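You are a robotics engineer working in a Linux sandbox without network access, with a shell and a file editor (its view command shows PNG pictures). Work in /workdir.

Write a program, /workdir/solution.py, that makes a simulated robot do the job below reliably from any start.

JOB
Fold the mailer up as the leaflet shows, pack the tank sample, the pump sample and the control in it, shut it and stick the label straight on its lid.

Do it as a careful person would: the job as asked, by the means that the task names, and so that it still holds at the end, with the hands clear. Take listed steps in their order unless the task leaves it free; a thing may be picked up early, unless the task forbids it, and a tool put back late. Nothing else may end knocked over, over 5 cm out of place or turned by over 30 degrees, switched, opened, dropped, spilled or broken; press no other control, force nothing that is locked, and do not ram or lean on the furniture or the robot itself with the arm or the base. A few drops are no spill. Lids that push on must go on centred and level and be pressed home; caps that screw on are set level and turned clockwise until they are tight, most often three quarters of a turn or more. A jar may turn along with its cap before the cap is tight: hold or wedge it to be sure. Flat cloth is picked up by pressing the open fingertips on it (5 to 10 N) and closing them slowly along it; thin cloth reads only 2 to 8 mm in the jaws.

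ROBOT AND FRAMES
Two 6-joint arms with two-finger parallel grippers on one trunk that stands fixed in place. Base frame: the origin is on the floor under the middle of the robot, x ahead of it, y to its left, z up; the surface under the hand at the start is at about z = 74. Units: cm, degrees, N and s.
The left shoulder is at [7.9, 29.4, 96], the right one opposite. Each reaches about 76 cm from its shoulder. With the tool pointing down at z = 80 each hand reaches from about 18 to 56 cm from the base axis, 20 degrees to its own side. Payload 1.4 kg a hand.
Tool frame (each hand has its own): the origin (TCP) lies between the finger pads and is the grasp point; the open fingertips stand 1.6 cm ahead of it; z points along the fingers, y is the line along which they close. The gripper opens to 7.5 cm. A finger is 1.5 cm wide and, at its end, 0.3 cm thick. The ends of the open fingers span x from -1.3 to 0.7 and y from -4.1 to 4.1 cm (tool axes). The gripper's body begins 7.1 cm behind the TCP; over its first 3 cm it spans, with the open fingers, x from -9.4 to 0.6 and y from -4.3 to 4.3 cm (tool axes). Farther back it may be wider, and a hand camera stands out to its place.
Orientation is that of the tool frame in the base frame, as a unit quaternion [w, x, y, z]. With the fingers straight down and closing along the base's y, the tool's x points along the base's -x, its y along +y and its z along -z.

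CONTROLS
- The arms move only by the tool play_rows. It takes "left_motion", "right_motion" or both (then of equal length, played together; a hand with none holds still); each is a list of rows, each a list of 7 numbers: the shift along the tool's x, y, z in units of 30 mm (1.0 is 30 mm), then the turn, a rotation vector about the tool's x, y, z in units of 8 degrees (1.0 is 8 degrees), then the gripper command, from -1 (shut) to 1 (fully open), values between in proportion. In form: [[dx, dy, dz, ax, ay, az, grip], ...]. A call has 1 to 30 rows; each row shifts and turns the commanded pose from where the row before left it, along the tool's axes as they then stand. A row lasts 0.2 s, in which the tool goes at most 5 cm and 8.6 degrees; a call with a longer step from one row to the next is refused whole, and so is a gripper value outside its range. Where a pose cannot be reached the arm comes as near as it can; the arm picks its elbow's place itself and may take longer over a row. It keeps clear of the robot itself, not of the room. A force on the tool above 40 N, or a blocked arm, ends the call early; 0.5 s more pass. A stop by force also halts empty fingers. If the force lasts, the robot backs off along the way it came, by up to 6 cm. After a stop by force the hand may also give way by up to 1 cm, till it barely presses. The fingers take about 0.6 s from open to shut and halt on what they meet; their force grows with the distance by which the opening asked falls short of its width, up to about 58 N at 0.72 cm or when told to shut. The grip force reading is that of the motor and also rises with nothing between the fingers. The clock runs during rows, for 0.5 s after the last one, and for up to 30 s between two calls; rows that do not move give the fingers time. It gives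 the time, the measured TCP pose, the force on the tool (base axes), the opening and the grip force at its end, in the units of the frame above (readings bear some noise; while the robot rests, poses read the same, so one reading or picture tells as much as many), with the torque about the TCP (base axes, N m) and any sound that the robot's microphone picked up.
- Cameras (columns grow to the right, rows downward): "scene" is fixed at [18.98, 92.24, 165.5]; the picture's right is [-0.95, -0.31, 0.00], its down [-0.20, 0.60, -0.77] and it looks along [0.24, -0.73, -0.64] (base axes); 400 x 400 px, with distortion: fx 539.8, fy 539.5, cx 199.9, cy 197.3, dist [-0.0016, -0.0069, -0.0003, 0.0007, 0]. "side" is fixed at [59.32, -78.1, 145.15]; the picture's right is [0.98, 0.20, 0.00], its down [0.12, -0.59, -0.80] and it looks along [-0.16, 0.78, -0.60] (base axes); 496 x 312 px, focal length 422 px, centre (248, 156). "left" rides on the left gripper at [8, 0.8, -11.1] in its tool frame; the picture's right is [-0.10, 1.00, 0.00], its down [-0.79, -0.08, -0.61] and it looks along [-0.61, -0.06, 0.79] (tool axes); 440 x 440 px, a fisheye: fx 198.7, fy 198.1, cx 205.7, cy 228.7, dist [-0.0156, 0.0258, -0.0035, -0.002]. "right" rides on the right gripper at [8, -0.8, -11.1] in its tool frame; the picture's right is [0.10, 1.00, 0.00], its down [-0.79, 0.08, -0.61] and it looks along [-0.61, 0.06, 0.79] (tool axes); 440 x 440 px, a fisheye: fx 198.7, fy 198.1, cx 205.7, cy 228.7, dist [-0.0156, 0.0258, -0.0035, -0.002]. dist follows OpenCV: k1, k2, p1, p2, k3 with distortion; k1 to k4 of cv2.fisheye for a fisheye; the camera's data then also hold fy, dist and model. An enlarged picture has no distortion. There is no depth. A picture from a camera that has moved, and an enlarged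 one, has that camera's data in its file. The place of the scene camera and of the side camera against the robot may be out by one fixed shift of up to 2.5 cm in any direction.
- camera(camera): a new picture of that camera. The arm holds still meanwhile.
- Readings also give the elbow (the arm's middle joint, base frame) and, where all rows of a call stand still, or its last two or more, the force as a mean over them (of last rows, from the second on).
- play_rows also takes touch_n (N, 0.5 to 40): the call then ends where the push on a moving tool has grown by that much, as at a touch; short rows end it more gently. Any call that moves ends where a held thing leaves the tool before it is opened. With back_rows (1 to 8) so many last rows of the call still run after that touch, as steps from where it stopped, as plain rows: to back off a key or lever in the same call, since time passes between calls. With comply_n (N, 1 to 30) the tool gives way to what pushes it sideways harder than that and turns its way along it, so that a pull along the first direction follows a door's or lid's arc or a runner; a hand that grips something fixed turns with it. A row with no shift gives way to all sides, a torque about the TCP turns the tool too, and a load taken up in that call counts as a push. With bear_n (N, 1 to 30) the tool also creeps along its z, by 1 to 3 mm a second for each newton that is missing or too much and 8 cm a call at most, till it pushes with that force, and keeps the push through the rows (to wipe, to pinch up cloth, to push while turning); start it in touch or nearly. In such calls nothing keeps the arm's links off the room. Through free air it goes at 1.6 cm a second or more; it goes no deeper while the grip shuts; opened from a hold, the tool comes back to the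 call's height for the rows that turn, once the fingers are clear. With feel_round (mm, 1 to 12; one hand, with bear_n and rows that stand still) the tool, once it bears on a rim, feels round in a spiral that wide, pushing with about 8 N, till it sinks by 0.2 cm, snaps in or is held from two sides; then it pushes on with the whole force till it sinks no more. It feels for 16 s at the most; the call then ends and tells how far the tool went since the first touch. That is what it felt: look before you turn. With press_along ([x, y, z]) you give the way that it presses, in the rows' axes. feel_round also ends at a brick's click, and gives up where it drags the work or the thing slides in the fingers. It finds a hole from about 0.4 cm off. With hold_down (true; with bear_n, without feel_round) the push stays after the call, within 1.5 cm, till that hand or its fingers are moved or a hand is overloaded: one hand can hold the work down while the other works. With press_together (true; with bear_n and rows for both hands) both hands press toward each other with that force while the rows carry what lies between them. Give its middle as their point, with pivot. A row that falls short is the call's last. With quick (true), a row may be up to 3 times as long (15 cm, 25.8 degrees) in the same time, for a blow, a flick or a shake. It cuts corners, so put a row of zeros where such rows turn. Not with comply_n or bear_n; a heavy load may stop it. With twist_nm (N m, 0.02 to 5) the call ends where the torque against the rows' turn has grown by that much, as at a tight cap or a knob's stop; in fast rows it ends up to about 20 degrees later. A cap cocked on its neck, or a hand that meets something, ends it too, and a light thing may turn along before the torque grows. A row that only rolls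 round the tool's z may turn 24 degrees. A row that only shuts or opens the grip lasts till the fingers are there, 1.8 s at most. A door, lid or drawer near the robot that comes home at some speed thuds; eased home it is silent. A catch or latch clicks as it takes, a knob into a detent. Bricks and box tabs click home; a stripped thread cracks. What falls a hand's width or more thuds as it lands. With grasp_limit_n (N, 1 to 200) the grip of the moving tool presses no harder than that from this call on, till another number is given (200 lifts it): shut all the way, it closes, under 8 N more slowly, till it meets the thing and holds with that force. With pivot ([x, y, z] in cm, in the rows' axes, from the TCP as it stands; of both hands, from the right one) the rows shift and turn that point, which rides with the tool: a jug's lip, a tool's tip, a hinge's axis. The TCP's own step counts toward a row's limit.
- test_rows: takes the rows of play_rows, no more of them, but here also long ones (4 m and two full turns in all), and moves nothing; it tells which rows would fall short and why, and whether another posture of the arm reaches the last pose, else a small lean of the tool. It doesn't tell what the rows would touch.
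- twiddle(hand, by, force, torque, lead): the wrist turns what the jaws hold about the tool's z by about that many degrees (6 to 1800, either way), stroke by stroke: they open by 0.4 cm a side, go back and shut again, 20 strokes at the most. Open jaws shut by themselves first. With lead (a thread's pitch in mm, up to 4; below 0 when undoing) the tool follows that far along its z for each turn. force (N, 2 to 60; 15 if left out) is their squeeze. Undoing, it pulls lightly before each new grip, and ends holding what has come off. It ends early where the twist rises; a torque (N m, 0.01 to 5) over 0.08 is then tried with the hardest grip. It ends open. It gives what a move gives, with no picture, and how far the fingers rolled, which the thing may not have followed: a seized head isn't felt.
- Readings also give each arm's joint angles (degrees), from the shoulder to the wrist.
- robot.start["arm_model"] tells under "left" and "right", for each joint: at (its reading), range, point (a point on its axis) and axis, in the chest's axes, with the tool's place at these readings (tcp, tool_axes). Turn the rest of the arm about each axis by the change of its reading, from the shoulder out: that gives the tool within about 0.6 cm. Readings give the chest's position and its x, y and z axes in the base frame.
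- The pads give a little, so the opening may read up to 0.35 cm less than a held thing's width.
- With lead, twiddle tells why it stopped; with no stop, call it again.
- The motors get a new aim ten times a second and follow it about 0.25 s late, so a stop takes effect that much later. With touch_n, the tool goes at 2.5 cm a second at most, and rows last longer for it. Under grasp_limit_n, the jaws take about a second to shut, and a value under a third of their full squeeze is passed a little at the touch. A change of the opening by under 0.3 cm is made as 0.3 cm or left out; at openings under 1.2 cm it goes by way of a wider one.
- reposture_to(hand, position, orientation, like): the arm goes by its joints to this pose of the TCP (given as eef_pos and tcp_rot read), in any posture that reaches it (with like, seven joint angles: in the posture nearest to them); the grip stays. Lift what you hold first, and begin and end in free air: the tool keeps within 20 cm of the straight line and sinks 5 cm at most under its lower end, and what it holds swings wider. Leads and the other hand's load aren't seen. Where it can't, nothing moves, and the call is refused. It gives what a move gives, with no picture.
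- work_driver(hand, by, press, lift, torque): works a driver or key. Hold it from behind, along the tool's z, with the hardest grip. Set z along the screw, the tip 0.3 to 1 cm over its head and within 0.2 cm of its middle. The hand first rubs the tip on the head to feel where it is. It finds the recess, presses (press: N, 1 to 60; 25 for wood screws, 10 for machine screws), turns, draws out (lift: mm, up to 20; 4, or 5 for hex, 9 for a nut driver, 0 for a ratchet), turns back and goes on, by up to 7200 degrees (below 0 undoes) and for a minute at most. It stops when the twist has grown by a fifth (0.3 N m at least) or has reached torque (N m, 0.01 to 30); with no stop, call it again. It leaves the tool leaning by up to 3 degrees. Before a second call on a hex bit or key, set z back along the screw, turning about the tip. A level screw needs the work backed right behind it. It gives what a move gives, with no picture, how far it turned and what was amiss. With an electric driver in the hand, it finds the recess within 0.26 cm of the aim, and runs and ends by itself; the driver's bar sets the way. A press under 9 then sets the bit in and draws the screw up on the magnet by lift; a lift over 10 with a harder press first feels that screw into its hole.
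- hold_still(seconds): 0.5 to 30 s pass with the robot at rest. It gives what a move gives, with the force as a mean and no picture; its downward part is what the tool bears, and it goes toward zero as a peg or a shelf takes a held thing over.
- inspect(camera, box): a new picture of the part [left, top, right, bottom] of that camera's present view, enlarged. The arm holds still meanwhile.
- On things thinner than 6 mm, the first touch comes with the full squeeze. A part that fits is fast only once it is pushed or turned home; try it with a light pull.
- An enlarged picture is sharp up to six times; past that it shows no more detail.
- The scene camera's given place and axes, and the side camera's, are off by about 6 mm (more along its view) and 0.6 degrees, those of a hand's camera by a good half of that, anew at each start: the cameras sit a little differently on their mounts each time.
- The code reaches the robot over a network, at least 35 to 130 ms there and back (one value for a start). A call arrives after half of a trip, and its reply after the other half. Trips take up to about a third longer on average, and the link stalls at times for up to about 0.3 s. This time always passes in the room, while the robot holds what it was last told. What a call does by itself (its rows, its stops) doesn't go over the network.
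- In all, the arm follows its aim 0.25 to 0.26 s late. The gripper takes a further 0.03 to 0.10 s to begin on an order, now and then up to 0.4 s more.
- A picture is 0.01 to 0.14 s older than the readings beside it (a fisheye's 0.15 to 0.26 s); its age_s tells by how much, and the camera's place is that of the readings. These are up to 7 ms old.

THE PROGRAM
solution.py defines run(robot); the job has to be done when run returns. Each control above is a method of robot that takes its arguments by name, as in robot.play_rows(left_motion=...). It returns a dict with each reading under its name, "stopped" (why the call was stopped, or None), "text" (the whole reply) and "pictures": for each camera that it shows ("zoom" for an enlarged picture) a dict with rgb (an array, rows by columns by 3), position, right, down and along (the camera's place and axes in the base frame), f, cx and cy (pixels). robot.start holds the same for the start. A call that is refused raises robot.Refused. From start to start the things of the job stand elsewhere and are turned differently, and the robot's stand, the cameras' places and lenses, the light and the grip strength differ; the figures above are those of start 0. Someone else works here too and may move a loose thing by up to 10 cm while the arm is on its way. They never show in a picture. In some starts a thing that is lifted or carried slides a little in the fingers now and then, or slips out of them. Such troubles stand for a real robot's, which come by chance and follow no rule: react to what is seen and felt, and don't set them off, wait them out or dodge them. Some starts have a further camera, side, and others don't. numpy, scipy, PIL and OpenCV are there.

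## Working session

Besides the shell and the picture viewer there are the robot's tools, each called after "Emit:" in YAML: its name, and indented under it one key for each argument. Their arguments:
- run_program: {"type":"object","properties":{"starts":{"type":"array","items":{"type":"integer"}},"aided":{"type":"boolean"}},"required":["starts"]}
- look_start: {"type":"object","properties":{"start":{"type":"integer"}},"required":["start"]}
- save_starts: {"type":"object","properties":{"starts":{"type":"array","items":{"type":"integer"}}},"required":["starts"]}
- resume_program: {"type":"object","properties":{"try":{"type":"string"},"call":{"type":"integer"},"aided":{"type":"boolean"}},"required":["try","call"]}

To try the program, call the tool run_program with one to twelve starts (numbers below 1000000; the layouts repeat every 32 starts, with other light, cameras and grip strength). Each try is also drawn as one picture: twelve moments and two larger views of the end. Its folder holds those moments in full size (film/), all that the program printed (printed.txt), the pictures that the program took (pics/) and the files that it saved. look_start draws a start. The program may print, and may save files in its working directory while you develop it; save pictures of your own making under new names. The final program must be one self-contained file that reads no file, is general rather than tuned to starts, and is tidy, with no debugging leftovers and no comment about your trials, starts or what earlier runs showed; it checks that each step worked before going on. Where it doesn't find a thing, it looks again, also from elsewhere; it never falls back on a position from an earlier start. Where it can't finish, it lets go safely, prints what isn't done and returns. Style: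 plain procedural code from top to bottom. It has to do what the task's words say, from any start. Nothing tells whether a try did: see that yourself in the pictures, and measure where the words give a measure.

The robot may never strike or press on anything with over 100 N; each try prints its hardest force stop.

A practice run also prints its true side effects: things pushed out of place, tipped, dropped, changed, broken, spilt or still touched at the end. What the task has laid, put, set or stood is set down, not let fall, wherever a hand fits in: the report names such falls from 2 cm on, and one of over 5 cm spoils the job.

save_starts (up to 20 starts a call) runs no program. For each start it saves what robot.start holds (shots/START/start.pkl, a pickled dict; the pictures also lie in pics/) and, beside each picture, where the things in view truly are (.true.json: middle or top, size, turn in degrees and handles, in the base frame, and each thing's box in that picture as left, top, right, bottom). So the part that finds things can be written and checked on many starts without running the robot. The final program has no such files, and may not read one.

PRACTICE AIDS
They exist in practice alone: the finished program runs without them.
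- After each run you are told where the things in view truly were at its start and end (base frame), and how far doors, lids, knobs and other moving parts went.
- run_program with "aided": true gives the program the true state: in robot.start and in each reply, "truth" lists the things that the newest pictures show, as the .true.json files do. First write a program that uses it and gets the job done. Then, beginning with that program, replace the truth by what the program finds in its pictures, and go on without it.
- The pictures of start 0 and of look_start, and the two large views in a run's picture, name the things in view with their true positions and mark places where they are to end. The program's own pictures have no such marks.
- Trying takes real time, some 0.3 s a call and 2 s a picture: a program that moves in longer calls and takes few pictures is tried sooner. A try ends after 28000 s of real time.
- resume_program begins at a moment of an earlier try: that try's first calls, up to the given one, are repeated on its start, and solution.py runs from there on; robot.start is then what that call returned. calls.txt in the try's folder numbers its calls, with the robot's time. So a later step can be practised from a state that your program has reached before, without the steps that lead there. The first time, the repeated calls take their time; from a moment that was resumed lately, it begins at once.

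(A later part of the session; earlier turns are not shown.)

```bash
cd /workdir; cat src/z_run.py src/f_lid.py
```

```text
# ---------------------------------------------------------------- the job, step by step

def find_things():
    """Find the jars and the label, and choose where to work."""
    card = mailer_balls()
    K.update(near=card[:, 0].min(), far=max(card[:, 0].max() + 1, 63))
    views = fixed_views() + [overview(hand) for hand in HANDS]
    K['label'] = find_label(views)
    need(K['label'] is not None, 'the label is not in view')
    K['bare'] = bare_table(views)
    for name in JARS:
        spot = find_jar(views, name)
        if spot is None:
            search_jar(name)
        else:
            K['jars'][name] = spot
    plan_sites()


def lift_front_wall():
    """Bring the blank to where it is worked on, and pry its front wall up."""
    for _ in range(14):
        refit('right', front=14 if K['folds'].get('front', 0) > 1 else 0.1)
        if K['folds']['front'] > 45:
            return
        if lies_well():
            make_room(moved(K['prying'][1], K['pose']))
            park('left')
            pry_front_wall()
        else:
            poses, room = route(K['sites']['pry'])
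            make_room(K['rooms']['pry'], room)
            drag_blank(poses)
    raise Trouble('the front wall does not come up')


def raise_back_wall():
    make_room(*(K['rooms'][stage] for stage in ('walls', 'right', 'left')))
    park('left')
    refit('right', front=6, back=3)
    tip_and_fork(K['sites']['walls'])
    check_hold(front=6, lid=4)


def stand_front_wall():
    hold_mailer('left')
    slide(K['sites']['right'])
    for force in (14, 19, 24):
        crease_front_wall(force)
        check_hold(front=8, left_front_ear=4, right_front_ear=4)
        if K['folds']['front'] > 79:
            return
    raise Trouble('the front wall does not stay up')


def fold_ears(hand):
    hold_mailer(OTHER[hand])
    slide(K['sites'][hand])
    for name, fold in ((hand + ' back ear', fold_back_ear), (hand + ' front ear', fold_front_ear)):
        for _ in range(3):
            if K['folds'].get(name, 0) < 45:
                fold(hand)
                check_hold(**{name: 35}, front=4)
        need(K['folds'][name] >= 45, f'the {name} does not stay folded')


def fold_side(hand):
    hold_mailer(OTHER[hand])
    clicks = K['clicks']
    raise_side(hand)
    roll_over(hand)
    need(click_home(hand, clicks), f'the {hand} side wall did not click home')


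def fold_right_ears():
    fold_ears('right')


def fold_right_side():
    fold_side('right')


def fold_left_ears():
    fold_ears('left')


def fold_left_side():
    fold_side('left')


def pack_jars():
    K['folds'].update(front=90, back=90)
    if K['holder']:
        peek(OTHER[K['holder']])
        slide(K['sites']['lid'])
        let_go(K['holder'])
    park('right')
    for _ in range(5):
        name = next((name for name in JARS if name not in K['packed']), None)
        if name is None:
            return
        if name not in K['jars']:
            search_jar(name)
        pack_jar(name)
        views = [look('left')] + fixed_views(place(0, 0, 3), 30)
        if find_jar(views, name, place(SEATS[name], 0, 0), 2.5, CARD) is not None:
            K['packed'].append(name)
    raise Trouble('the jars do not stay in the mailer')


def fold_right_wing():
    refit('left', back=3, lid=4)
    hold_lid('left')
    crease_wing('right')
    leave_lid('left')


def shut_lid():
    refit('right', back=2, lid=4)
    hold_lid('right')
    take_wing('left')
    break_tuck('right')
    refit('right', tuck=8)
    tilt_lid('left')
    refit('right', lid=4, tuck=6)
    take_ridge('right')
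    free_wing('left')
    refit('left', lid=5)
    stand_behind('left')
    tuck_in('right')
    refit('left', lid=15)
    need(K['folds']['lid'] > 84, 'the lid does not stay shut')


def stick_label():
    park('left')
    lay_label(peel_label())
    press_label()


def back_off():
    """Set down what is held, let go and draw both hands back."""
    for hand in HANDS:
        K['contact'][hand] = vec(0, 0, 1.6)
    carrier = 'left' if K['load'] in JARS else K['holder'] or 'right'
    for hand in (OTHER[carrier], carrier):
        try:
            if hand == carrier and K['way_down']:
                follow(hand, K['way_down'], speed=1.5, push=0)
            let_go(hand)
            park(hand)
        except Trouble:
            resume_from_reading(hand)
    K.update(way_down=[], load=None, holder=None)


STEPS = (calibrate_on_blank, find_things, lift_front_wall, raise_back_wall, stand_front_wall, fold_right_ears, fold_right_side,
         fold_left_ears, fold_left_side, pack_jars, fold_right_wing, shut_lid, stick_label)


def run(robot):
    begin(robot)
    for k, step in enumerate(STEPS):
        for _ in range(3):
            try:
                step()
                break
            except Trouble as trouble:
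                print(f"{step.__name__.replace('_', ' ')}: {trouble}")
                back_off()
        else:
            print('Not done:', ', '.join(step.__name__.replace('_', ' ') for step in STEPS[k:]))
            return
    park(*HANDS)


# ---------------------------------------------------------------- shutting

LID_TILT = 30


def lid_grips(hand, opening):
    """Stops that bring the fingers in from the side, over the flat tuck flap and down onto the lid."""
    origin, axes = panel_frame('lid')
    R = axes @ tool((-ACROSS[hand] * sin(30), -cos(30), 0), (ACROSS[hand], 0, 0))
    return [tip_at(origin + axes @ vec(x * ACROSS[hand], y, 0), R, opening) for x, y in ((15, 22), (11, 22), (4, 21.6), (-0.5, 19.2))]


def hold_lid(hand):
    stops = lid_grips(hand, 4.5)
    travel(hand, *stops[:2], speed=3)
    follow(hand, stops[2:], speed=1.5, rest=1)
    settle(hand)
    follow(hand, [stops[-1], backed(stops[-1], 0, 0)], rest=3)
    need(width(hand) > 0.08, f'the {hand} hand missed the lid')
    shift(hand, 0, push=-7 * UP)


def leave_lid(hand):
    shift(hand, 0, push=0)
    follow(hand, lid_grips(hand, 4.5)[::-1], speed=2)


def wing_stop(hand, fold):
    name, R = hand + ' wing', side_tool(hand, 60, np.interp(fold, (30, 140), (0, 32)))
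    return tip_at(touching(name, ACROSS[hand] * 11.3, 16.9, R, {name: fold}), R)


def crease_wing(hand):
    """Sweep the lid's wing round with the shut fingers, so far that it will stand square by itself."""
    start = K['folds'].get(hand + ' wing', 0) - 25
    travel(hand, backed(wing_stop(hand, start), 6), wing_stop(hand, start), speed=3)
    sweep(hand, hand + ' wing', lambda fold: wing_stop(hand, fold), start, 155, 7, DWELL)
    ease_off(hand, [wing_stop(hand, fold) for fold in (140, 120, 100, 85, 68)])
    follow(hand, [backed(wing_stop(hand, 68), 7)], rest=1)


def astride(name, x, y, R, folds, spare=0.0):
    """The stop at which the front fingertip lies on a flap of the lid, and the rear one behind the lid with room to spare."""
    origin, axes = panel_frame('lid', folds)
    front = 1 if R[:, 1] @ axes[:, 2] > 0 else -1
    tip = touching(name, x, y, R, folds, (front,))
    opening = (axes[:, 2] @ (tip - origin) + CARD / 2) / (axes[:, 2] @ R[:, 1] * front)
    return tip_at(tip, R, max(SHUT, opening + spare), front)


def wing_pinch(hand, fold, lid=None):
    name, side, lid = hand + ' wing', ACROSS[hand], K['folds'].get('lid', 0) if lid is None else lid
    R = panel_frame('lid', {'lid': lid})[1] @ tool((-side * cos(22), -sin(22), np.interp(fold, (0, 60, 145, 174), (0.12, 0, 0, 0.08))), (0, -1, 0))
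    return astride(name, side * np.interp(fold, (60, 120), (11.2, 10.4)), np.interp(fold, (60, 120), (15.0, 14.3)), R, {name: fold, 'lid': lid},
                   np.interp(fold, (0, 60, 110, 145), (0, 1.8, 1.8, 0)))


def take_wing(hand):
    """Sweep a wing round with the front finger and pinch it onto the lid, which gives this hand a hold of the lid."""
    other, start = OTHER[hand], K['folds'].get(hand + ' wing', 0) - 25
    travel(hand, backed(wing_pinch(hand, start), 7), wing_pinch(hand, start), speed=3)
    sweep(hand, hand + ' wing', lambda fold: wing_pinch(hand, fold), start, 112, 7)
    play({hand: [wing_pinch(hand, fold) for fold in (128, 145, 160)], other: [(*K['goal'][other], None)] * 3}, speed=0.5,
         push={hand: way(-2 * ACROSS[hand], 0, 0), other: -5 * UP}, rest=1)
    follow(hand, [backed(wing_pinch(hand, 174), 0, 0)], push=0, speed=0.5, rest=3)
    need(width(hand) > 0.35, f'the {hand} hand missed the wing')
    shift(hand, 0, push=-5 * UP)
    K['folds'][hand + ' wing'] = 174


def tuck_grip(hand, fold, opening, out=0.0):
    origin, axes = panel_frame('tuck', {'tuck': fold})
    R = axes @ tool((-ACROSS[hand] * sin(30), -cos(30), 0), (ACROSS[hand], 0, 0))
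    return tip_at(origin + axes @ vec(0, 22.3 + out, 0), R, opening)


def break_tuck(hand):
    """Take the tuck flap alone and bend it forward, which softens its crease."""
    shift(hand, 0, push=0)
    set_jaws(hand, 2)
    follow(hand, [tuck_grip(hand, 0, 2), tuck_grip(hand, 0, 0)], rest=2)
    follow(hand, [tuck_grip(hand, fold, 0) for fold in (15, 30, 45, 60)], turning=5, rest=12)
    follow(hand, [tuck_grip(hand, 45, 0), tuck_grip(hand, 33, 0), tuck_grip(hand, 33, 3), tuck_grip(hand, 33, 3), tuck_grip(hand, 33, 3, 6)], speed=2)
    K['folds']['tuck'] = 30


def tilt_lid(hand):
    follow(hand, [backed(wing_pinch(hand, 174, lid), 0, 0) for lid in (10, 20, LID_TILT)], push=-5 * UP, turning=4, rest=1)
    K['folds']['lid'] = LID_TILT


def ridge_stop(hand, lid, tuck, spare=0.0):
    return astride('tuck', 0, 24.7, upright_tool(hand, 28, lid - LID_TILT), {'lid': lid, 'tuck': tuck}, spare)


def take_ridge(hand):
    """With the lid tilted by the other hand, sweep the tuck flap over with the front finger and stay astride of it."""
    def stop(tuck):
        return ridge_stop(hand, K['folds']['lid'], tuck, np.interp(tuck, (-20, 20, 90, 118), (0, 2.5, 2, 0)))

    start = K['folds']['tuck'] - 25
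    p, R, wide = stop(start)
    travel(hand, (p + 6 * UP, R, wide), (p, R, wide), speed=3)
    sweep(hand, 'tuck', stop, start, 118, 9)
    K['folds']['tuck'] = 110


def free_wing(hand):
    play({each: [(*K['goal'][each], None)] for each in HANDS}, push={hand: -3 * UP, OTHER[hand]: -4 * UP}, rest=1)
    follow(hand, [wing_pinch(hand, fold) for fold in (160, 145, 128, 112, 96, 80)], push=0, speed=0.6)
    follow(hand, [backed(wing_pinch(hand, 80), 8)], rest=1)
    K['folds'][hand + ' wing'] = 92


def behind_stops(hand):
    R = side_tool(hand, 52, -5)
    return [tip_at(place(x * ACROSS[hand], y, z), R) for x, y, z in ((12, 9, 7), (2, 7.6, 1.5), (1, 6.4, 0.7), (1, 6.0, 0.2))]


def stand_behind(hand):
    """Set the shut fingers on the table behind the mailer, as a stop for it."""
    stops = behind_stops(hand)
    travel(hand, *stops[:2], speed=3)
    follow(hand, stops[2:3], speed=0.8)
    settle(hand)
    follow(hand, stops[3:], speed=0.4)
    shift(hand, 0, push=-16 * UP)


def tuck_in(hand, tuck=130):
    """Bring the lid down with the tuck flap held in, let the flap go behind the front wall and press the lid home."""
    other, pose = OTHER[hand], K['pose']
    shift(hand, 0, push=-2.5 * UP)
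    for lid in (31, 38, 45, 52, 59, 65, 70):
        back = way(0, np.interp(lid, (30, 55), (0, 2.5)), 0)
        K['pose'] = beside(pose, 0, max(0, -lag(other)[:3] @ way(0, 1, 0)))
        play({hand: [ridge_stop(hand, lid, tuck)], other: [(*K['goal'][other], None)]}, speed=0.6, turning=4,
             push={hand: back - 2.5 * UP, other: -1.5 * back - 14 * UP})
    p, R, wide = ridge_stop(hand, 70, tuck)
    rear = 1 if R[:, 1] @ way(0, 1, 0) > 0 else -1
    origin, axes = panel_frame('lid', {'lid': 70})
    along = (p + R @ vec(0, rear * wide / 2, 1.6) - origin) @ axes[:, 1]

    def press(lid, forward, opening):
        R = upright_tool(hand, 28, forward)
        return tip_at(touching('lid', 0, along, R, {'lid': lid}, (rear,)), R, opening, rear)

    play({hand: [press(71, 36, wide + 0.6), press(73, 25, wide + 1.4), press(76, 12, 6.5)], other: [(*K['goal'][other], None)] * 3},
         speed=0.4, turning=3, rest=1, push={hand: -4 * UP, other: -12 * UP})
    follow(hand, [press(lid, 12, 6.5) for lid in (83, 90)], speed=0.6, push=-10 * UP, rest=DWELL)
    shift(hand, 0, push=0)
    shift(hand, 3 * UP, speed=0.6)
    shift(hand, way(0, -3, 10))
    shift(other, way(0, 0.5, 0.5), push=0)
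    shift(other, way(2 * ACROSS[other], 2.5, 1))
    shift(other, way(10 * ACROSS[other], 0, 10), rest=1)
    K['folds'].update({'lid': 90, 'tuck': 90, 'left wing': 90, 'right wing': 90})
```

```bash
cd /workdir; cat src/d_things.py src/g_jars.py
```

```text
# ---------------------------------------------------------------- seeing the jars and the label

JARS = ('tank sample', 'pump sample', 'control')
CAP = JAR_HEIGHT - 0.45
LABEL_HALF = vec(3.0, 4.0)


def cap_colour(rgb, name):
    """How much each pixel has the colour of a jar's cap (yellow, red or green), from 0 to 1."""
    f = cv2.GaussianBlur(rgb.astype(np.float32), (0, 0), 0.7)
    r, g, b = np.moveaxis(f / (f.sum(2, keepdims=True) + 15), 2, 0)
    strength = (np.minimum(g - b, 0.42 - 3 * np.abs(r - g - 0.09)) / 0.25, (r - np.maximum(g, b)) / 0.36, (g - np.maximum(r, b)) / 0.15)
    return np.clip(strength[JARS.index(name)], 0, 1)


def best_place(views, images, z, shape, near=None, radius=0.0):
    """Where on a level a shape fits the views' images best: the place, and the mean fit in the views that show it."""
    fits, shares = [], []
    for view, image in zip(views, images):
        seen = table_map(view, view['open'], z)
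        shares.append(np.clip(cv2.filter2D(seen, -1, np.abs(shape) / np.abs(shape).sum()) * 3 - 1.8, 0, 1))
        fits.append(cv2.filter2D(table_map(view, image, z) * seen, -1, shape) * shares[-1])
    fit = sum(fits) / (np.maximum(sum(shares), 1) + 0.25)
    x, y = np.mgrid[0:100:0.5, -60:70:0.5]
    fit[(x < 15) | (x > 85)] = -1
    if near is not None:
        fit[np.hypot(x - near[0], y - near[1]) > radius] = -1
    k = np.unravel_index(np.argmax(fit), fit.shape)
    return vec(x[k], y[k]), fit[k]


def uncovered(view):
    return view if 'open' in view else dict(view, open=unhidden(view).astype(np.float32))


def find_jar(views, name, near=None, radius=0.0, foot=0.0):
    """Where a jar stands, with its foot so far over the table; None if the views do not show it."""
    views, z = [uncovered(view) for view in views], TABLE + foot + CAP
    images = [cap_colour(view['rgb'], name) for view in views]
    r = np.hypot(*np.mgrid[-4:4.1:0.5, -4:4.1:0.5])
    disc, ring = r < 1.6, (r > 2.6) & (r < 3.6)
    spot, fit = best_place(views, images, z, np.float32(disc / disc.sum() - 1.3 * ring / ring.sum()), near, radius)
    if fit < 0.42:
        return None
    offsets, middles = np.mgrid[-3.4:3.5:0.1, -3.4:3.5:0.1].reshape(2, -1).T, []
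    offsets = offsets[np.linalg.norm(offsets, axis=1) < 3.4]
    for view, image in zip(views, images):
        u = project(view, np.column_stack([spot + offsets, np.full(len(offsets), z)]))
        colour = sample(image, u)
        cap = colour > (np.percentile(colour, 90) + np.percentile(colour, 20)) / 2
        if np.percentile(colour, 90) > 0.5 and 800 < cap.sum() < 2200:
            whole = sample(view['open'], u[cap]).mean()
            middles.append((spot + offsets[cap].mean(0), (whole ** 8 + 0.01) / np.linalg.norm(view['p'] - vec(*spot, z)) ** 3))
    return np.average([m for m, _ in middles], 0, [w for _, w in middles]) if middles else spot


def whiteness(view, size):
    """How white each pixel is, with print filled in; a pixel is so many cm wide."""
    f = cv2.GaussianBlur(view['rgb'].min(2).astype(np.float32), (0, 0), 0.6)
    return cv2.morphologyEx(f / np.percentile(f, 99.5), cv2.MORPH_CLOSE, np.ones((2 * int(0.35 / size) + 1,) * 2))


def pixel_size(view, point):
    return np.linalg.norm(point - view['p']) / view['f'][0]


def search_label(views, near=None, radius=0.0):
    """Poses at which something white lies on something dark like the label on its feeder, the likeliest first."""
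    images = [np.clip(whiteness(view, 0.17), 0.25, 1) for view in views]
    grid, found = np.mgrid[-11:11.1:0.5, -11:11.1:0.5].transpose(1, 2, 0), []
    for yaw in range(-170, -9, 10):
        x, y = np.moveaxis(grid @ spin(UP, yaw)[:2, :2], 2, 0)
        white = (np.abs(x) < 2.8) & (np.abs(y) < 3.8)
        dark = (np.abs(x) < 5.4) & (y > -0.8) & (y < 9.3) & ((np.abs(x) > 3.5) | (y > 4.5))
        rim_ = (np.abs(x) < 4.4) & (np.abs(y) < 5.4) & ((np.abs(x) > 3.3) | (np.abs(y) > 4.3))
        shape = white / white.sum() - 0.7 * dark / dark.sum() - 0.5 * rim_ / rim_.sum()
        spot, fit = best_place(views, images, TABLE + FEEDER_HEIGHT, np.float32(shape), near, radius)
        found.append((fit, (*spot, yaw)))
    return [vec(*pose) for fit, pose in sorted(found, reverse=True)[:6] if fit > 0.18]


def fit_label(views, origin, axes, spread):
    """Fit the label's frame to its edges, within a spread of shifts and turns along its own axes.

    Returns the frame and the share of the unhidden edge that was found."""
    edge = rim([(-3, -4), (3, -4), (3, 4), (-3, 4)], 0.25)
    edge = edge[(np.abs(edge[:, 0, :2]) < LABEL_HALF - 0.3).any(1)]
    views, spread, x = [dict(uncovered(view), white=whiteness(view, pixel_size(view, origin))) for view in views], np.array(spread, float), np.zeros(6)

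    def frame_at(x):
        return origin + axes @ x[:3], axes @ turn(np.radians(x[3:]))

    def misfit(x, marks):
        p, A = frame_at(x)
        return np.concatenate([((project(view, p + local @ A.T) - found) * n).sum(1) * size / 0.15
                               for view, local, found, n, size in marks] + [x / spread * 0.5])

    for reach in (1.4, 0.8, 0.45, 0.25):
        (p, A), marks, shown = frame_at(x), [], 0
        for view in views:
            size = pixel_size(view, p)
            u, n = picture_normals(view, p + edge[:, 0] @ A.T, edge[:, 1] @ A.T, edge[:, 2] @ A.T)
            found, fall, before = find_steps(view['white'], u, n, float(max(2, round(reach / size))))
            free = sample(view['open'], u) > 0.5
            good = free & (fall > 0.07) & (before > 0.45)
            marks.append((view, edge[good, 0], found[good], n[good], size))
            shown += free.sum()
        fit = least_squares(misfit, x, args=(marks,), loss='cauchy', f_scale=max(0.7, reach / 0.4), x_scale=spread)
        x = fit.x
    return *frame_at(x), (np.abs(fit.fun[:-6]) < 1).sum() / max(shown, 40)


def find_label(views, near=None, radius=0.0):
    """The label's pose on its feeder; None if the views do not show it."""
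    views = [uncovered(view) for view in views]
    fits = [fit_label(views, origin + FEEDER_HEIGHT * UP, axes, (1, 1, 0.03, 0.1, 0.1, 10))
            for origin, axes in map(frame_of, search_label(views, near, radius))]
    p, A, share = max(fits, key=lambda fit: fit[2], default=(None, None, 0))
    return vec(p[0], p[1], np.degrees(np.arctan2(A[1, 0], A[0, 0]))) if share > 0.5 else None


# ---------------------------------------------------------------- jars

# The TCP's height over a held jar's foot, the jars' places across the mailer, and how the hand may lean.
JAR_GRIP, SEATS, LEANS = 2.9, dict(zip(JARS, (4.3, 0.1, -4.1))), (28, 35, 42, 48)


def jar_tool(azimuth, lean):
    return spin(UP, azimuth) @ tool((tan(lean), tan(4), -1), (-1, 0, 0))


def jar_stop(spot, azimuth, lean, foot=0.0, opening=0):
    return vec(*spot[:2], TABLE + foot + JAR_GRIP), jar_tool(azimuth, lean), opening


def jar_approach(spot, others, leans):
    """The best way for the left hand to stand at a jar: its merit, azimuth and lean."""
    blocks, best = [jar_block(other) for other in others] + mailer_blocks() + [TRUNK], (-np.inf, 0, 0)
    for lean in leans:
        for azimuth in sorted(range(-110, 111, 20), key=abs):
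            stop = jar_stop(spot, azimuth, lean, 0, 5.6)
            merit = min(16, 12 * min(gap(hand_balls(*backed(stop, by)), blocks) for by in (0, 4)) + 2) - 0.3 * (lean - 28)
            if merit > best[0]:
                best = max(best, (min(merit, slack('left', *stop[:2]), slack('left', *backed(stop, 7)[:2])), azimuth, lean))
    return best


def search_jar(name):
    """Look for a jar all over the table, from further places if need be."""
    K['jars'].pop(name, None)
    views = [overview('left')] + fixed_views()
    spot = find_jar(views, name)
    if spot is None:
        park('left')
        spot = find_jar(views + fixed_views() + [look('left')], name)
    need(spot is not None, f'the {name} is not in view')
    K['jars'][name] = spot


def pick_jar(name, leans=LEANS):
    """Take a jar from the table, after a last look from close by. Returns the hand's azimuth and lean."""
    for _ in range(4):
        spot = K['jars'][name]
        merit, azimuth, lean = jar_approach(spot, [other for key, other in K['jars'].items() if key != name], leans)
        need(merit > -3, f'the {name} stands where the left hand cannot take it')
        travel('left', backed(jar_stop(spot, azimuth, lean, 0, OPEN), 7), rest=1)
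        seen = find_jar([look('left')], name, spot, 13)
        if seen is None:
            search_jar(name)
            continue
        K['jars'][name] = seen
        if np.linalg.norm(seen - spot) < 1.5:
            settle('left')
            stop = jar_stop(seen, azimuth, lean)
            follow('left', [backed(stop, 5, 5.6), backed(stop, 0, 5.6)], speed=1.5)
            set_jaws('left', 0, rest=4, grasp_limit_n=25)
            if 2.9 < width('left') < 4:
                K['load'] = name
                del K['jars'][name]
                return azimuth, lean
            set_jaws('left', 5.6, grasp_limit_n=200)
            follow('left', [backed(stop, 7, OPEN)])
    raise Trouble(f'the {name} could not be taken')


def carry_jar(start, end, azimuths, lean):
    """Carry the held jar as low as the other jars allow."""
    line = np.linspace(start, end, 20)
    height = 4.6 if any(np.linalg.norm(line - other, axis=1).min() < 7.5 for other in K['jars'].values()) else 1.6
    K['way_down'] = [jar_stop(start, azimuths[0], lean)]
    follow('left', [jar_stop(start, azimuths[0], lean, height)], speed=1.2, carrying=True)
    follow('left', [jar_stop(step[:2], step[2], lean, height) for step in lerp((*start, azimuths[0]), (*end, azimuths[1]), 4)],
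           speed=2.5, turning=7, carrying=True)
    K['way_down'] = [jar_stop(end, azimuths[1], lean)]
    need(width('left') > 2.9, f"the {K['load']} slipped out")


def set_jar_down(stop, opening):
    p, R, _ = stop
    move('left', p + 0.8 * UP, R, speed=1.2, carrying=True)
    if fell_behind('left'):
        move('left', p + 0.8 * UP, R, speed=1.2, carrying=True)
    settle('left')
    move('left', p, speed=0.4, push=-2 * UP, rest=1)
    set_jaws('left', opening, grasp_limit_n=200, push=0)
    K.update(load=None, way_down=[])
    follow('left', [backed(stop, 4, opening), (p - 4 * R[:, 2] + 6 * UP, R, opening)], speed=2, rest=1)


def bare_table(views):
    """A map (as of table_map) of how far each place is from anything that does not look like the table."""
    votes = 0
    for view in map(uncovered, views):
        seen = table_map(view, view['open']) > 0.9
        colour = np.log(np.stack([table_map(view, channel) for channel in cv2.split(cv2.GaussianBlur(view['rgb'], (0, 0), 1).astype(np.float32))], 2) + 8)
        x, y = np.mgrid[0:100:0.5, -60:70:0.5]
        sure = seen & (np.abs(x - 50) < 12) & (y > 0) & (y < 35) & (colour[..., 2] - colour[..., 0] < 0.25)
        if sure.sum() > 200:
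            tint = colour - colour.mean(2, keepdims=True)
            rough = cv2.morphologyEx(colour.mean(2), cv2.MORPH_GRADIENT, np.ones((3, 3)))
            plain = (np.abs(tint - np.median(tint[sure], 0)).max(2) < 0.1) & (rough < 0.2)
            votes = votes + seen * np.where(plain, 1.0, -1.0)
    return cv2.distanceTransform(np.uint8(cv2.medianBlur(np.uint8(votes > 0), 3)), cv2.DIST_L2, 3) / 2


def shift_jar(name, now, later):
    """Set a jar at a handy place out of the way of some balls, if it can be also of those to come later."""
    others, lying, spots = [other for key, other in K['jars'].items() if key != name], mailer_balls(), []
    for spot in np.mgrid[24:70:2.0, 6:50:2.0].reshape(2, -1).T:
        block, room = [jar_block(spot)], K['bare'][int(2 * spot[0]), int(2 * spot[1] + 120)]
        if room > 3 and min([np.linalg.norm(spot - other) for other in others] + [9]) > 5.5 and min(gap(now, block), gap(lying, block)) > 1.3:
            spots.append((8 * min(gap(later, block), 2.5) + 2 * min(room, 5) - 0.1 * np.linalg.norm(spot - (50, 22)), tuple(spot)))
    ways = ((vec(*spot), jar_approach(spot, others, LEANS[:2])) for _, spot in sorted(spots, reverse=True)[:40])
    spot = next((spot for spot, way_ in ways if way_[0] > 8), None)
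    need(spot is not None, f'there is no free place for the {name}')
    azimuth, lean = pick_jar(name)
    turned = jar_approach(spot, others, (lean,))[1]
    carry_jar(where('left')[0][:2], spot, (azimuth, turned), lean)
    set_jar_down(jar_stop(spot, turned, lean), 5.6)
    K['jars'][name] = spot


def clear_jars(now, later):
    now, later = (balls[balls[:, 2] - balls[:, 3] < TABLE + JAR_HEIGHT + 1.5] for balls in (now, np.vstack([later, mailer_balls()])))
    for name in sorted(K['jars'], key=lambda name: -K['jars'][name][0]):
        if gap(now, [jar_block(K['jars'][name])]) < 0.8:
            shift_jar(name, now, later)


def pack_jar(name):
    """Set a jar on its seat in the mailer. One that needs the hand to lean too far for that is first brought nearer."""
    if jar_approach(K['jars'][name], [other for key, other in K['jars'].items() if key != name], LEANS[:2])[0] < 3:
        lane = np.vstack([mailer_balls(), [(*place(-16, y, 3), 6) for y in (0, 5)]])
        shift_jar(name, lane, lane)
    azimuth, lean = pick_jar(name, LEANS[:2])
    start, door, yaw = where('left')[0][:2], place(-16.5, -0.3, 0), K['pose'][2]
    corner = place(-19, 5, 0)
    if (start - corner[:2]) @ way(0, 1, 0)[:2] > 0:
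        carry_jar(start, corner[:2], (azimuth, (azimuth + yaw) / 2), lean)
        start, azimuth = corner[:2], (azimuth + yaw) / 2
    carry_jar(start, door[:2], (azimuth, yaw), lean)
    refit(back=4)
    door, seat = place(-13.5, -0.3, 0), place(SEATS[name], 0, 0)
    follow('left', [jar_stop(door, K['pose'][2], lean, 7.2), jar_stop(seat, K['pose'][2], lean, 7.2)], speed=2.5, carrying=True)
    K['way_down'] = [jar_stop(seat, K['pose'][2], lean, CARD)]
    set_jar_down(K['way_down'][0], 4.4)
```

```bash
cd /workdir; cat src/h_label.py src/i_plan.py; cat lg.sh; ls runs | tail -12
```

```text
# ---------------------------------------------------------------- the label

# Where the fingertips take the label, in its frame, and where its middle belongs on the shut mailer.
PINCH, LABEL_SEAT = vec(0, -2.5, 0), vec(1.8, 0.15, 5.95)


def label_stop(point, axes, pitch, grip, opening=0):
    """The stop at which the label's near end is at a point and its far end points down by so many degrees.

    The grip is the fingertips' place from that end, and the tool's axes, in the label's frame."""
    axes = axes @ spin((1, 0, 0), -pitch)
    return tip_at(point + axes @ grip[0], axes @ grip[1], opening)


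def label_grip(skew, camera):
    return np.zeros(3), tool((-sin(skew), cos(skew), 0), (camera * cos(skew), camera * sin(skew), 0))


def peel_stop(pitch, grip, height=0.0, opening=0):
    origin, axes = frame_of(K['label'])
    return label_stop(origin + axes @ PINCH + (FEEDER_HEIGHT + height) * UP, axes, pitch, grip, opening)


def lay_stop(pitch, y, height, grip, opening=0):
    """The stop with the label's near end so far from its seat's middle, and so high over the lid."""
    return label_stop(place(*(LABEL_SEAT + (0, y, height))), frame_of(K['pose'])[1], pitch, grip, opening)


def choose_label_grip():
    """The pitch and the grip at which the right hand reaches both the feeder and the lid best."""
    best = (-np.inf, None)
    for pitch in (40, 30, 50):
        for camera, skew in [(1, skew) for skew in (-10, 0, -20, 10, -30, 20)] + [(-1, skew) for skew in (30, 45, 15, 60)]:
            grip = label_grip(skew, camera)
            stops = [backed(peel_stop(pitch, grip), 5), peel_stop(pitch, grip), peel_stop(pitch, grip, 6), lay_stop(30, -2, 6, grip), lay_stop(22, -2.8, 1, grip)]
            merit = 14 - 0.1 * abs(skew + 5) - 0.15 * abs(pitch - 40)
            for stop in stops:
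                merit = min(merit, slack('right', *stop[:2])) if merit > best[0] else merit
            best = max(best, (merit, (pitch, grip)), key=lambda option: option[0])
    need(best[0] > -2, 'the label is out of reach')
    return best[1]


def peel_label():
    """Take the label by the end that overhangs the feeder and lift it off."""
    for _ in range(3):
        pitch, grip = choose_label_grip()
        expected = K['label']
        travel('right', backed(peel_stop(pitch, grip, 2, 3), 6), rest=1)
        K['label'] = find_label([look('right')] + fixed_views(vec(*expected[:2], TABLE + FEEDER_HEIGHT), 36), expected, 13)
        if K['label'] is None:
            K['label'] = expected
            raise Trouble('the label is not on its feeder')
        if np.linalg.norm((K['label'] - expected) / (1.5, 1.5, 8)) < 1:
            break
    follow('right', [backed(peel_stop(pitch, grip, 0.2, 3), by) for by in (4, 1)], speed=1)
    settle('right')
    follow('right', [peel_stop(pitch, grip, 0.2, 3)], speed=1, rest=1)
    follow('right', [peel_stop(pitch, grip, height) for height in (0.4, 0.7, 1.0, 1.2)], rest=2)
    follow('right', [peel_stop(pitch, grip, 4)], speed=0.5)
    follow('right', [peel_stop(pitch, grip, 8)], speed=1)
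    K['load'] = 'label'
    return grip


def dab_stop(x, y, height=0.0, opening=SHUT):
    return tip_at(place(*(LABEL_SEAT + (x, y, 0.4 + height))), upright_tool('left', 40), opening)


def measure_label_grip(grip):
    """Look how the label lies in the fingers."""
    p, R = where('right')
    axes = R @ grip[1].T
    origin = p + R @ vec(0, 0, 1.6) - axes @ (grip[0] + PINCH)
    views = [look('left')] + fixed_views(origin, 24)
    origin, axes, share = fit_label(views, origin, axes @ spin((1, 0, 0), -4), (0.6, 0.6, 0.25, 4, 2, 6))
    need(share > 0.35, 'the label is not in the right hand')
    normal = R[:, 1] * np.sign(R[:, 1] @ axes[:, 2])
    across = unit(axes[:, 0] - normal * (axes[:, 0] @ normal))
    flat = np.column_stack([across, cross(normal, across), normal])
    return (p + R @ vec(0, 0, 1.6) - origin - axes @ PINCH) @ flat * (1, 1, 0), flat.T @ R


def lay_label(grip):
    """Let the label's far edge touch the lid, roll the label down, pin it with the other hand and draw the fingers out."""
    refit('left', lid=3)
    y, height = 4 - 6.5 * cos(34), 6.5 * sin(34)
    travel('right', lay_stop(30, y, height + 6, grip), lay_stop(30, y, height + 2, grip), hanging=4, rest=1)
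    travel('left', dab_stop(-6, 1, 8, OPEN), rest=1)
    grip = measure_label_grip(grip)
    follow('right', [lay_stop(30, y, height + 1, grip)], speed=0.6, rest=1)
    settle('right')
    follow('right', [lay_stop(30, y, height - 0.3, grip), lay_stop(25, -2.15, 1.9, grip), lay_stop(22, -2.45, 0.9, grip)], speed=0.4, rest=1)
    follow('left', [dab_stop(-4, 2.4, 5), dab_stop(0, 2.4, 3), dab_stop(0, 2.4)], speed=1.5)
    shift('left', 0, push=-8 * UP, rest=3)
    follow('right', [lay_stop(22, -2.45, 1.2, grip, 1.5)], rest=3)
    follow('right', [lay_stop(22, -4.2, 1.2, grip, 1.5), lay_stop(22, -7, 1.5, grip, 1.5)], speed=0.45)
    follow('right', [lay_stop(22, -9, 7, grip, 1.5)], speed=2)
    K['load'] = None


def press_label():
    """Dab the label down all over with both fingertips."""
    shift('left', 0, push=0)
    shift('left', 1.5 * UP)
    for x, opening in ((0, 2.2), (-2.1, 2.2), (2.1, 2.2), (2.1, 6.2), (0, 6.2), (-2.1, 6.2)):
        follow('left', [dab_stop(x, 0, 1.5, opening)] * 2 + [dab_stop(x, 0, 0, opening)], speed=1.2, push=0)
        shift('left', 0, push=-10 * UP, rest=2)
        follow('left', [dab_stop(x, 0, 1.5, opening)], push=0)
    follow('left', [dab_stop(-3, 0, 8, OPEN)], rest=1)


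# ---------------------------------------------------------------- where to work

def stage_needs():
    """For each stage the stops of the hands and the mailer as balls, laid out with the mailer at the origin."""
    kept = K['pose'], K['folds']
    K['pose'], K['folds'] = np.zeros(3), {}
    needs = {'pry': ([('right', stop) for stop in (pry_stops(0)[0], pry_stops(25)[-1], wall_grip(58, frame_of((0, 2, 0))), wall_grip(68))],
                     np.vstack([mailer_balls(), mailer_balls(frame_of((0, 3, 0)))]))}
    moments = [tipping(K['pose'], *moment) for moment in ((*TIPPED[:2], 0.5, 0, *TIPPED[4:]), TIPPED, NEARLY, DOWN)]
    needs['walls'] = ([('right', moments[0][2]['right']), ('left', backed(moments[1][2]['left'], 8.5, 5)), ('left', back_grip(130))]
                      + [pair for _, _, stops in moments[1:] for pair in stops.items()],
                      np.vstack([mailer_balls(base, folds) for base, folds, _ in moments]))
    K['folds'] = {'front': 87, 'back': 88}
    for hand in ('right', 'left'):
        stops = [back_ear_stop(hand, fold) for fold in (-25, 148)] + [front_ear_stop(hand, fold, 7) for fold in (-35, 0, 30, 65, 100)]
        stops += [backed(stops[0], 3), backed(stops[2], 3)] + [ear_grip(0, 3.5), ear_grip(50, 0)] * (hand == 'right')
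        stops += [side_stop(hand, *moment) for moment in (OUTSIDE, LEVEL, (0, 90, 90, 4, 0, 45, 5.4), (0, 90, 180, 4, 3.8))]
        holding = ([('right', backed(front_wall_stop(40), 3)), ('left', back_grip(88)), ('left', back_grip(88, lifted(hand, 1))),
                    ('left', backed(back_grip(88), 8, 3))] if hand == 'right' else [('right', side_grip()), ('right', side_grip(lifted(hand, 1)))])
        needs[hand] = [(hand, stop) for stop in stops] + holding, mailer_balls()
        K['folds'].update({hand + ' ' + part: 90 for part in ('outer', 'top', 'inner', 'front ear', 'back ear')})
    needs['lid'] = ([(hand, stop) for hand in HANDS for stop in lid_grips(hand, 4.5)[::3]]
                    + [('right', stop) for stop in (wing_stop('right', -25), wing_stop('right', 155), tuck_grip('right', 60, 0),
                                                    ridge_stop('right', 30, 0), ridge_stop('right', 70, 130))]
                    + [('left', stop) for stop in (wing_pinch('left', -25), wing_pinch('left', 174, 30), behind_stops('left')[-1])],
                    mailer_balls())
    K['pose'], K['folds'] = kept
    return needs


def with_hands(stops, card):
    return np.vstack([card] + [hand_balls(*stop) for _, stop in stops])


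def merit_of(stops, balls, site, enough=-np.inf):
    """How well (up to 10) the stops are within reach and the balls clear of feeder and trunk, with the mailer at a site."""
    merit, (origin, axes) = min(10, 5 * gap(moved(balls, site), [feeder_block()]) + 2, 4 * gap(moved(balls, site), [TRUNK]) + 4), frame_of(site)
    for hand, (p, R, _) in stops:
        if merit > enough:
            merit = min(merit, slack(hand, origin + axes @ (p - TABLE * UP), axes @ R))
    return merit


def best_site(stops, card, liked):
    """The site of most merit near a liked one."""
    balls, sites, best = with_hands(stops, card), [], (-np.inf, None)
    for site in np.mgrid[33:45:1.5, -8:21:2.0, -110:-59:5.0].reshape(3, -1).T:
        beyond = max(0, moved(card, site)[:, 0].max() - K['far']) + max(0, K['near'] + 4 - site[0])
        sites.append((np.linalg.norm((site - liked) * (0.4, 0.25, 0.08)) + beyond, site))
    for cost, site in sorted(sites, key=lambda option: option[0] - merit_of([], balls, option[1])):
        best = max(best, (merit_of(stops, balls, site, best[0] + cost) - cost, site), key=lambda option: option[0])
    return best[1]


def plan_sites():
    """Choose where each stage is done, and note the room that it takes. The table is known to be free as far as the blank lay on it."""
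    needs, sites, rooms = stage_needs(), {}, {}
    for stage, liked in (('walls', (40.5, 0, -90)), ('pry', None), ('right', (40.5, 0, -90)), ('left', (40.5, -2, -90)), ('lid', (40.5, 0, -90))):
        sites[stage] = best_site(*needs[stage], beside(sites['walls'], 0, -5, 5) if liked is None else liked)
        rooms[stage] = moved(with_hands(*needs[stage]), sites[stage])
    stages = list(needs)
    for stage, before in zip(stages[1:], stages):
        rooms[stage] = np.vstack([rooms[stage], moved(needs[stage][1], (sites[stage] + sites[before]) / 2)])
    K.update(sites=sites, rooms=rooms, prying=(needs['pry'][0], with_hands(*needs['pry'])))


def lies_well():
    """Whether the blank's front wall can be pried up where it lies."""
    off, begun = K['pose'] - K['sites']['pry'], K['folds'].get('front', 0) > 3
    near = np.linalg.norm(vec(*off[:2], wrap(off[2])) / (3.5, 6, 20)) < (2.2 if begun else 1)
    return near and merit_of(*K['prying'], K['pose']) > min(merit_of(*K['prying'], K['sites']['pry']) - 3, 6) - 4 * begun


def make_room(*rooms):
    clear_jars(np.vstack(rooms), np.vstack([K['rooms'][stage] for stage in ('walls', 'right', 'left')]))


def route(goal):
    """Poses by which the flat blank is dragged to a goal clear of the feeder, and the room that this takes."""
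    start, card = K['pose'], mailer_balls(frame_of(np.zeros(3)))
    jars, short, best = [jar_block(spot) for spot in K['jars'].values()], wrap(goal[2] - K['pose'][2]), (np.inf,)
    for turning in (short, short - 360 * np.sign(short)) if abs(short) > 130 else (short,):
        t = np.linspace(0, 1, 5 + int(abs(turning) / 12))[1:, None]
        for bow in np.mgrid[-12:13:4.0, -12:21:4.0].reshape(2, -1).T:
            poses = start + t * np.r_[goal[:2] - start[:2], turning] + np.sin(np.pi * t) * np.r_[bow, 0]
            balls = np.vstack([moved(card, pose) for pose in poses])
            cost = (4 * max(0, 2 - gap(balls, [feeder_block(), TRUNK])) + max(0, balls[:, 0].max() - K['far']) + 0.08 * np.linalg.norm(bow)
                    + 2 * max(0, K['near'] + 3 - poses[:, 0].min()) + 0.5 * max(0, balls[:, 1].max() - 34) + 0.01 * abs(turning)
                    + 0.7 * sum(gap(balls, [jar]) < 0.8 for jar in jars))
            best = min(best, (cost, poses, balls), key=lambda option: option[0])
    return best[1:]


# Points of the blank to drag it by, well inside because the fingertips creep over the card.
DRAG_POINTS = [(x, 0) for x in (-11.5, -5.5, 5.5, 11.5)] + [(x, y) for x in (-3.5, 3.5) for y in (-2.5, 8, 13, 16.5)]


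def drag_stop(hand, pose, point):
    """The stop at which the shut fingertips stand on a point of the blank, pointing away from the shoulder."""
    origin, axes = frame_of(pose)
    tip = origin + axes @ vec(*point, CARD + 0.2)
    out = (tip - K['arm'][hand]['point'][0]) * (1, 1, 0)
    return tip_at(tip, tool(unit(out) * np.interp(np.linalg.norm(out), (25, 60), (0.1, 0.75)) - UP, -out))


def drag_postures(hand, poses, point):
    """The arm as balls while it follows a point of the blank along poses, as far as it can."""
    arms = []
    for pose in poses:
        stop = drag_stop(hand, pose, point)
        if slack(hand, *stop[:2]) < 8 or gap(hand_balls(*stop), standing_things() + [TRUNK]) < 1:
            break
        arms.append(arm_balls(hand, posture(hand, *stop[:2])[0], SHUT))
    return arms


def drag_blank(poses):
    """Press a fingertip of each hand on the blank and drag it along poses, as far as they can follow."""
    poses, best = [K['pose'], *poses[:7]], (0, 0, None)
    arms = {hand: {point: drag_postures(hand, poses, point) for point in DRAG_POINTS} for hand in HANDS}
    for left, right in ((left, right) for left in DRAG_POINTS for right in DRAG_POINTS):
        span, gaps = np.linalg.norm(np.subtract(left, right)), [gap_between(*pair) for pair in zip(arms['left'][left], arms['right'][right])]
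        count = next((k for k, room in enumerate(gaps) if room < 3), len(gaps))
        if span > 14 and count > 1:
            best = max(best, (count + 0.02 * min(gaps[:count] + [10]) - 0.01 * abs(span - 23), count, (left, right)))
    need(best[1], 'the blank lies out of reach')
    stops = {hand: [drag_stop(hand, pose, point) for pose in poses[:best[1]]] for hand, point in zip(HANDS, best[2])}
    park('right')
    for hand in HANDS:
        travel(hand, (stops[hand][0][0] + 4 * UP, *stops[hand][0][1:]))
    refit()
    if np.linalg.norm((K['pose'] - poses[0]) / (1, 1, 4)) < 1:
        play({hand: stops[hand][:1] for hand in HANDS}, speed=0.8)
        play({hand: stops[hand][:1] for hand in HANDS}, push={hand: -7 * UP for hand in HANDS})
        steps = {hand: np.diff([p for p, _, _ in stops[hand]], axis=0) for hand in HANDS}
        drags = {hand: [step / (np.linalg.norm(step) + 0.4) for step in steps[hand]] for hand in HANDS}
        K['pose'] = np.r_[poses[best[1] - 1][:2], wrap(poses[best[1] - 1][2])]
        play({hand: stops[hand][1:] for hand in HANDS}, speed=2.5, push={hand: [6 * drag - 7 * UP for drag in drags[hand]] for hand in HANDS})
        play({hand: [(stops[hand][-1][0] + height * UP, *stops[hand][-1][1:]) for height in (0.5, 10)] for hand in HANDS},
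             push={hand: 0 for hand in HANDS}, rest=1)
#!/bin/bash
# lg.sh run_start [from-pattern]
cat /workdir/runs/${1%_*}_start${1#*_}/log.txt | awk -v p="${2:-}" 'p=="" || $0 ~ p {f=1} f' | cut -c1-${3:-200}
111_start0
111_start1
111_start12
111_start14
111_start2
111_start29
112_start0
112_start1
112_start12
112_start14
112_start2
112_start29
```

```bash
cd /workdir; ./lg.sh 112_1 '== 3' 150; echo ------; ./lg.sh 112_2 '== 3' 150
```

```text
== 3 raise_back_wall call 193 t=275 wall=531
   #195 control [58.81 19.66] err [-0.31 -0.03]
   #208 [35 -1.7 -80] err [0 -0.1 -0.4]   fr=55(55) bk=0(0)
   #223 [40 -2.6 -92] err [0 0.1 0.3]   ~fr=54(54) bk=90 lid=0(3) ~Rinner=9
== 4 stand_front_wall call 223 t=332 wall=691
   #229 [40.8 -2.5 -85] err [0 0.1 -0.6]  
   #244 [41.3 -2.6 -83] err [0.1 0 -0.4]   fr=82(83) LfrE=-1(-1) RfrE=-1(-2)
== 5 fold_right_ears call 244 t=356 wall=786
   #261 [41.3 -2.5 -84] err [0.1 0 0.1]   ~fr=82(81) RbkE=75(124) Rinner=1
   #274 [41.3 -2.4 -84] err [0 0.2 -0.2]   ~fr=82(83) RfrE=82(80)
== 6 fold_right_side call 274 t=417 wall=980
TROUBLE 292 the right side wall did not click home
   #303 [41.1 -1.8 -82] err [0 0 -0.3] q94/73  ~bk=72(71) ~RbkE=90 ~Router=51 ~Rtop=41 ~Rinner=64
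   ! 323 F [10 36]
TROUBLE 326 the right side wall did not click home
   #335 [41.2 -3.7 -80] err [-0.1 1.9 -2.3]  
    fail r lag=[0 -0.1 -0.5]/0.4 w=7.50 push=[0 0 0 0 0 0]
------
== 3 raise_back_wall call 106 t=159 wall=318
   #108 tank sample [52.94 16.53] err [0.2 -0.1]
   #120 [37.6 -2.4 -97] err [0 0 0.3]   fr=50(51) bk=-0(0)
   #136 [40.9 -2.1 -90] err [0.1 0 -0.2]   ~fr=50(50) bk=90 lid=-0(3) ~Rtop=12
== 4 stand_front_wall call 136 t=221 wall=482
   #142 [40.6 4.3 -89] err [0.2 0 0.3]  
   #158 [41 4.1 -87] err [0.1 0 -0.5]   fr=82(83) LfrE=-1(-1) RfrE=-1(6)
== 5 fold_right_ears call 158 t=248 wall=570
   #176 [41.1 4.6 -87] err [0.3 -0.1 -0.3]   ~fr=82(82) ~RbkE=78(132) Rtop=1
   #189 [41.1 4.6 -88] err [0.2 -0.1 0.7]   ~fr=82(83) RfrE=82(66)
== 6 fold_right_side call 189 t=308 wall=792
   ! 200 stopped in row 6 (right hand): the held thing left the tool; the commanded pose is now the measured one
TROUBLE 210 the right side wall did not click home
   #221 [40.8 4.8 -88] err [0.1 -0.2 -0.4]   ~bk=87(86) ~RfrE=89 ~RbkE=90 ~Router=90 ~Rtop=75 ~Rinner=104
TROUBLE 244 the right side wall did not click home
   #253 [40.5 2.8 -89] err [0.4 1.8 0.6]   ~Rtop=72 ~Rinner=107
    fail
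```

```bash
cd /workdir; ./lg.sh 112_0 '== 3' 150 | head -70; cat showv.py; cat t_path.py
```

```text
== 3 raise_back_wall call 131 t=169 wall=355
   #133 pump sample [55.22 18.6] err [0.22 -0.12]
   #146 [37.6 -0.7 -95] err [0 0 0.3]   fr=62(62) bk=-0(-0)
   #162 [40.4 -2.3 -91] err [-0.1 0.1 -0.2]   ~fr=61(62) bk=89 lid=-0(1) ~Rtop=10
== 4 stand_front_wall call 162 t=229 wall=498
   #168 [40.6 4.1 -84] err [0 0 -0.6] q92/70 
   #189 [40.9 4 -83] err [-0.1 0.1 -0.2] q92/72  fr=87(89) LfrE=-8(2) RfrE=-8(-7)
== 5 fold_right_ears call 189 t=258 wall=591
   #207 [41 4.5 -83] err [0 0 -0.2]   ~fr=87(87) ~RbkE=75(143) Rtop=1
   #221 [41 4.4 -83] err [0 0.2 -0.2]   ~fr=86(87) RfrE=84(79)
== 6 fold_right_side call 221 t=319 wall=818
   ! 232 heard: click
== 7 fold_left_ears call 236 t=348 wall=914
   #239 [41.6 5.1 -82] err [0 0 -0.6]   bk=88(87) RfrE=89 ~RbkE=89 Router=90 Rtop=80 Rinner=100
   #256 [40 -2 -89] err [0.1 0 -0.1]  tilt 2
   #273 [40.3 -1.9 -89] err [0.2 0.1 -0.2]   fr=88(89) LbkE=82(139)
   #282 [40.6 -2 -90] err [0 0 0.4]   fr=89(89) LfrE=84(36)
   #291 [40.6 -2 -90] err [0.1 -0.1 0.3]   fr=89(90) LfrE=88(41)
   #300 [40.7 -2 -90] err [0 -0.1 0.1]   fr=90(90) LfrE=89(-10)
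TROUBLE 300 the left front ear does not stay folded
   #312 [40.7 -2 -90] err [0.1 0 0.4]   ~bk=88(86)
   #325 [40.8 -2 -89] err [0 -0.1 -0.5]   fr=90(91) LfrE=89(40)
   #334 [40.8 -2.1 -89] err [0 -0.1 -0.1]   fr=90(91) LfrE=89(43)
   #343 [40.9 -2.1 -89] err [0 -0.1 -0.2]   fr=90(91) LfrE=89(50)
== 8 fold_left_side call 343 t=520 wall=1462
   ! 354 stopped in row 6 (left hand): the held thing left the tool; the commanded pose is now the measured one
   ! 359 heard: click
   ! 360 left hand out of reach, approached as far as the arm can: row 4 (row 4: the arm would meet the other arm; short by 1.3 cm and 2.0 degrees)
   ! 362 left hand out of reach, approached as far as the arm can: row 2 (row 2: the arm would meet the other arm; short by 2.0 cm and 0.0 degrees)
== 9 pack_jars call 362 t=553 wall=1542
   #369 [39.7 -0.2 -89] err [0.1 0 -0.4]   ~LbkE=89 ~Louter=90 Ltop=82 ~Linner=97
   #375 tank sample [41.3 33.12] err [0.2 0]
   #377 tank sample [41.3 33.08] err [0.2 -0.04]
   #384 [40.4 -0.1 -88] err [0 0 0.6]   bk=89(88)
   #392 tank sample [40.08 -4.76] err [-0.02 -0.28]
   squeeze left 1.2
   #394 pump sample [52 28] err [0.29 -0.02]
   #403 [40.3 -0.5 -88] err [0.1 0 0.5]   bk=89(88)
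   #411 pump sample [39.96 -1.13] err [-0.15 -0.45]
   #414 control [60.12 27.85] err [0.21 -0.27]
   #422 [40 -1.1 -87] err [0 -0.1 0.3]   bk=89(89)
   #430 control [39.28 2.73] err [-0.02 -0.39]
== 10 fold_right_wing call 430 t=641 wall=1746
   #434 [40 -1.1 -87] err [0 0 0.4]   bk=89(91) lid=-1(-3)
== 11 shut_lid call 454 t=679 wall=1860
   #458 [40.3 -1.5 -86] err [0 0.1 0.2]   ~bk=90(90) ~lid=-2(-1) Rwing=90
   #485 [40 -2 -87] err [0 0.1 0.1]   tuck=29(37) Lwing=172
   #489 [40 -2.1 -87] err [-0.1 0.1 0.5]   lid=28(30) tuck=29(26)
   #503 [40.1 -2.2 -87] err [0 0 0.3]   lid=30(30) tuck=113 Lwing=103
   #527 [40.1 -2.4 -87] err [0.1 0 -0.6]   lid=92(90) tuck=88
== 12 stick_label call 527 t=771 wall=2141
   #532 label [55.1 -27.72 -85.32] err [-0.2 0.06 -0.12]
   #539 [40.1 -2.4 -87] err [0.1 -0.1 -0.6]   lid=92(89)
   ! 550 right hand out of reach, approached as far as the arm can: row 7 (row 7: the arm would meet the robot's body; short by 0.4 cm and 0.0 degrees
== end call 574 t=850 wall=2316
# showv.py cols size files...: views with the believed mailer drawn, cropped round it
from dev import *
import sys
out=[];cols,size=int(sys.argv[1]),int(sys.argv[2])
for f in sys.argv[3:]:
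    d=pickle.load(open(f if '/' in f else glob.glob('views/%s*.pkl'%f)[0],'rb'));v=d['view'];K.update(pose=d['pose'],folds=d['folds'])
    u=project(v,mailer_balls()[:,:3]);h,w=v['rgb'].shape[:2]
    if os.environ.get('AT'):
        a=[float(x) for x in os.environ['AT'].split(',')];u=project(v,place(*a[:3])+np.vstack([np.eye(3),-np.eye(3)])*a[3])
    lo=np.clip(u.min(0)-8,0,[w,h]);hi=np.clip(u.max(0)+8,0,[w,h]);c=(lo+hi)/2;r=max((hi-lo).max()/2,20);s=size/2/r
    im=cv2.warpAffine(v['rgb'][:,:,::-1],np.array([[s,0,size/2-s*c[0]],[0,s,size/2-s*c[1]]]),(size,size),flags=cv2.INTER_CUBIC)
    im=np.uint8(255*(im/255.)**0.65)
    if not os.environ.get('RAW'):
        for n,(o,A) in panel_frames(K['pose'],K['folds']).items():
            cv2.polylines(im,[np.int32(((project(v,o+COARSE_RIMS[n]@A.T)-c)*s+size/2).clip(-3000,3000))],True,(0,255,255),1,cv2.LINE_AA)
    cv2.putText(im,f[-16:],(3,12),0,0.4,(255,255,255));out.append(im)
while len(out)%cols: out.append(out[0]*0)
cv2.imwrite('v/a.png',np.vstack([np.hstack(out[i:i+cols]) for i in range(0,len(out),cols)]))
from dev import *
import sys
run,a,b=sys.argv[1],int(sys.argv[2]),int(sys.argv[3]);hs=sys.argv[4] if sys.argv[4:] else 'lr';loc=len(sys.argv)>5
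heavy=[pickle.load(open(f,'rb')) for f in sorted(glob.glob('/workdir/st/%s/s*.pkl'%run))][-1][0]
print('near',heavy['near'])
for n in range(a,b):
    k,t,m,s=pickle.load(open('st/%s/c%03d.pkl'%(run,n),'rb'));K.clear();K.update(heavy);K.update(k)
    o=[]
    for h in HANDS:
        if h[0] not in hs: continue
        p,R=where(h);g,G=K['goal'][h];O,M=frame_of(K['pose']) if loc else (TABLE*UP,np.eye(3))
        o.append('%s tip%s lag%s/%.0f push%s F%s w%.2f'%(h[0],np.round(M.T@(p+R[:,2]*1.6-O),1),np.round(M.T@(p-g),1),angle_between(R,G),np.round(M.T@K['push'][h][:3]),np.round(M.T@K['last'][h+'_wrist_force']),width(h)))
    print(n,*o)
```

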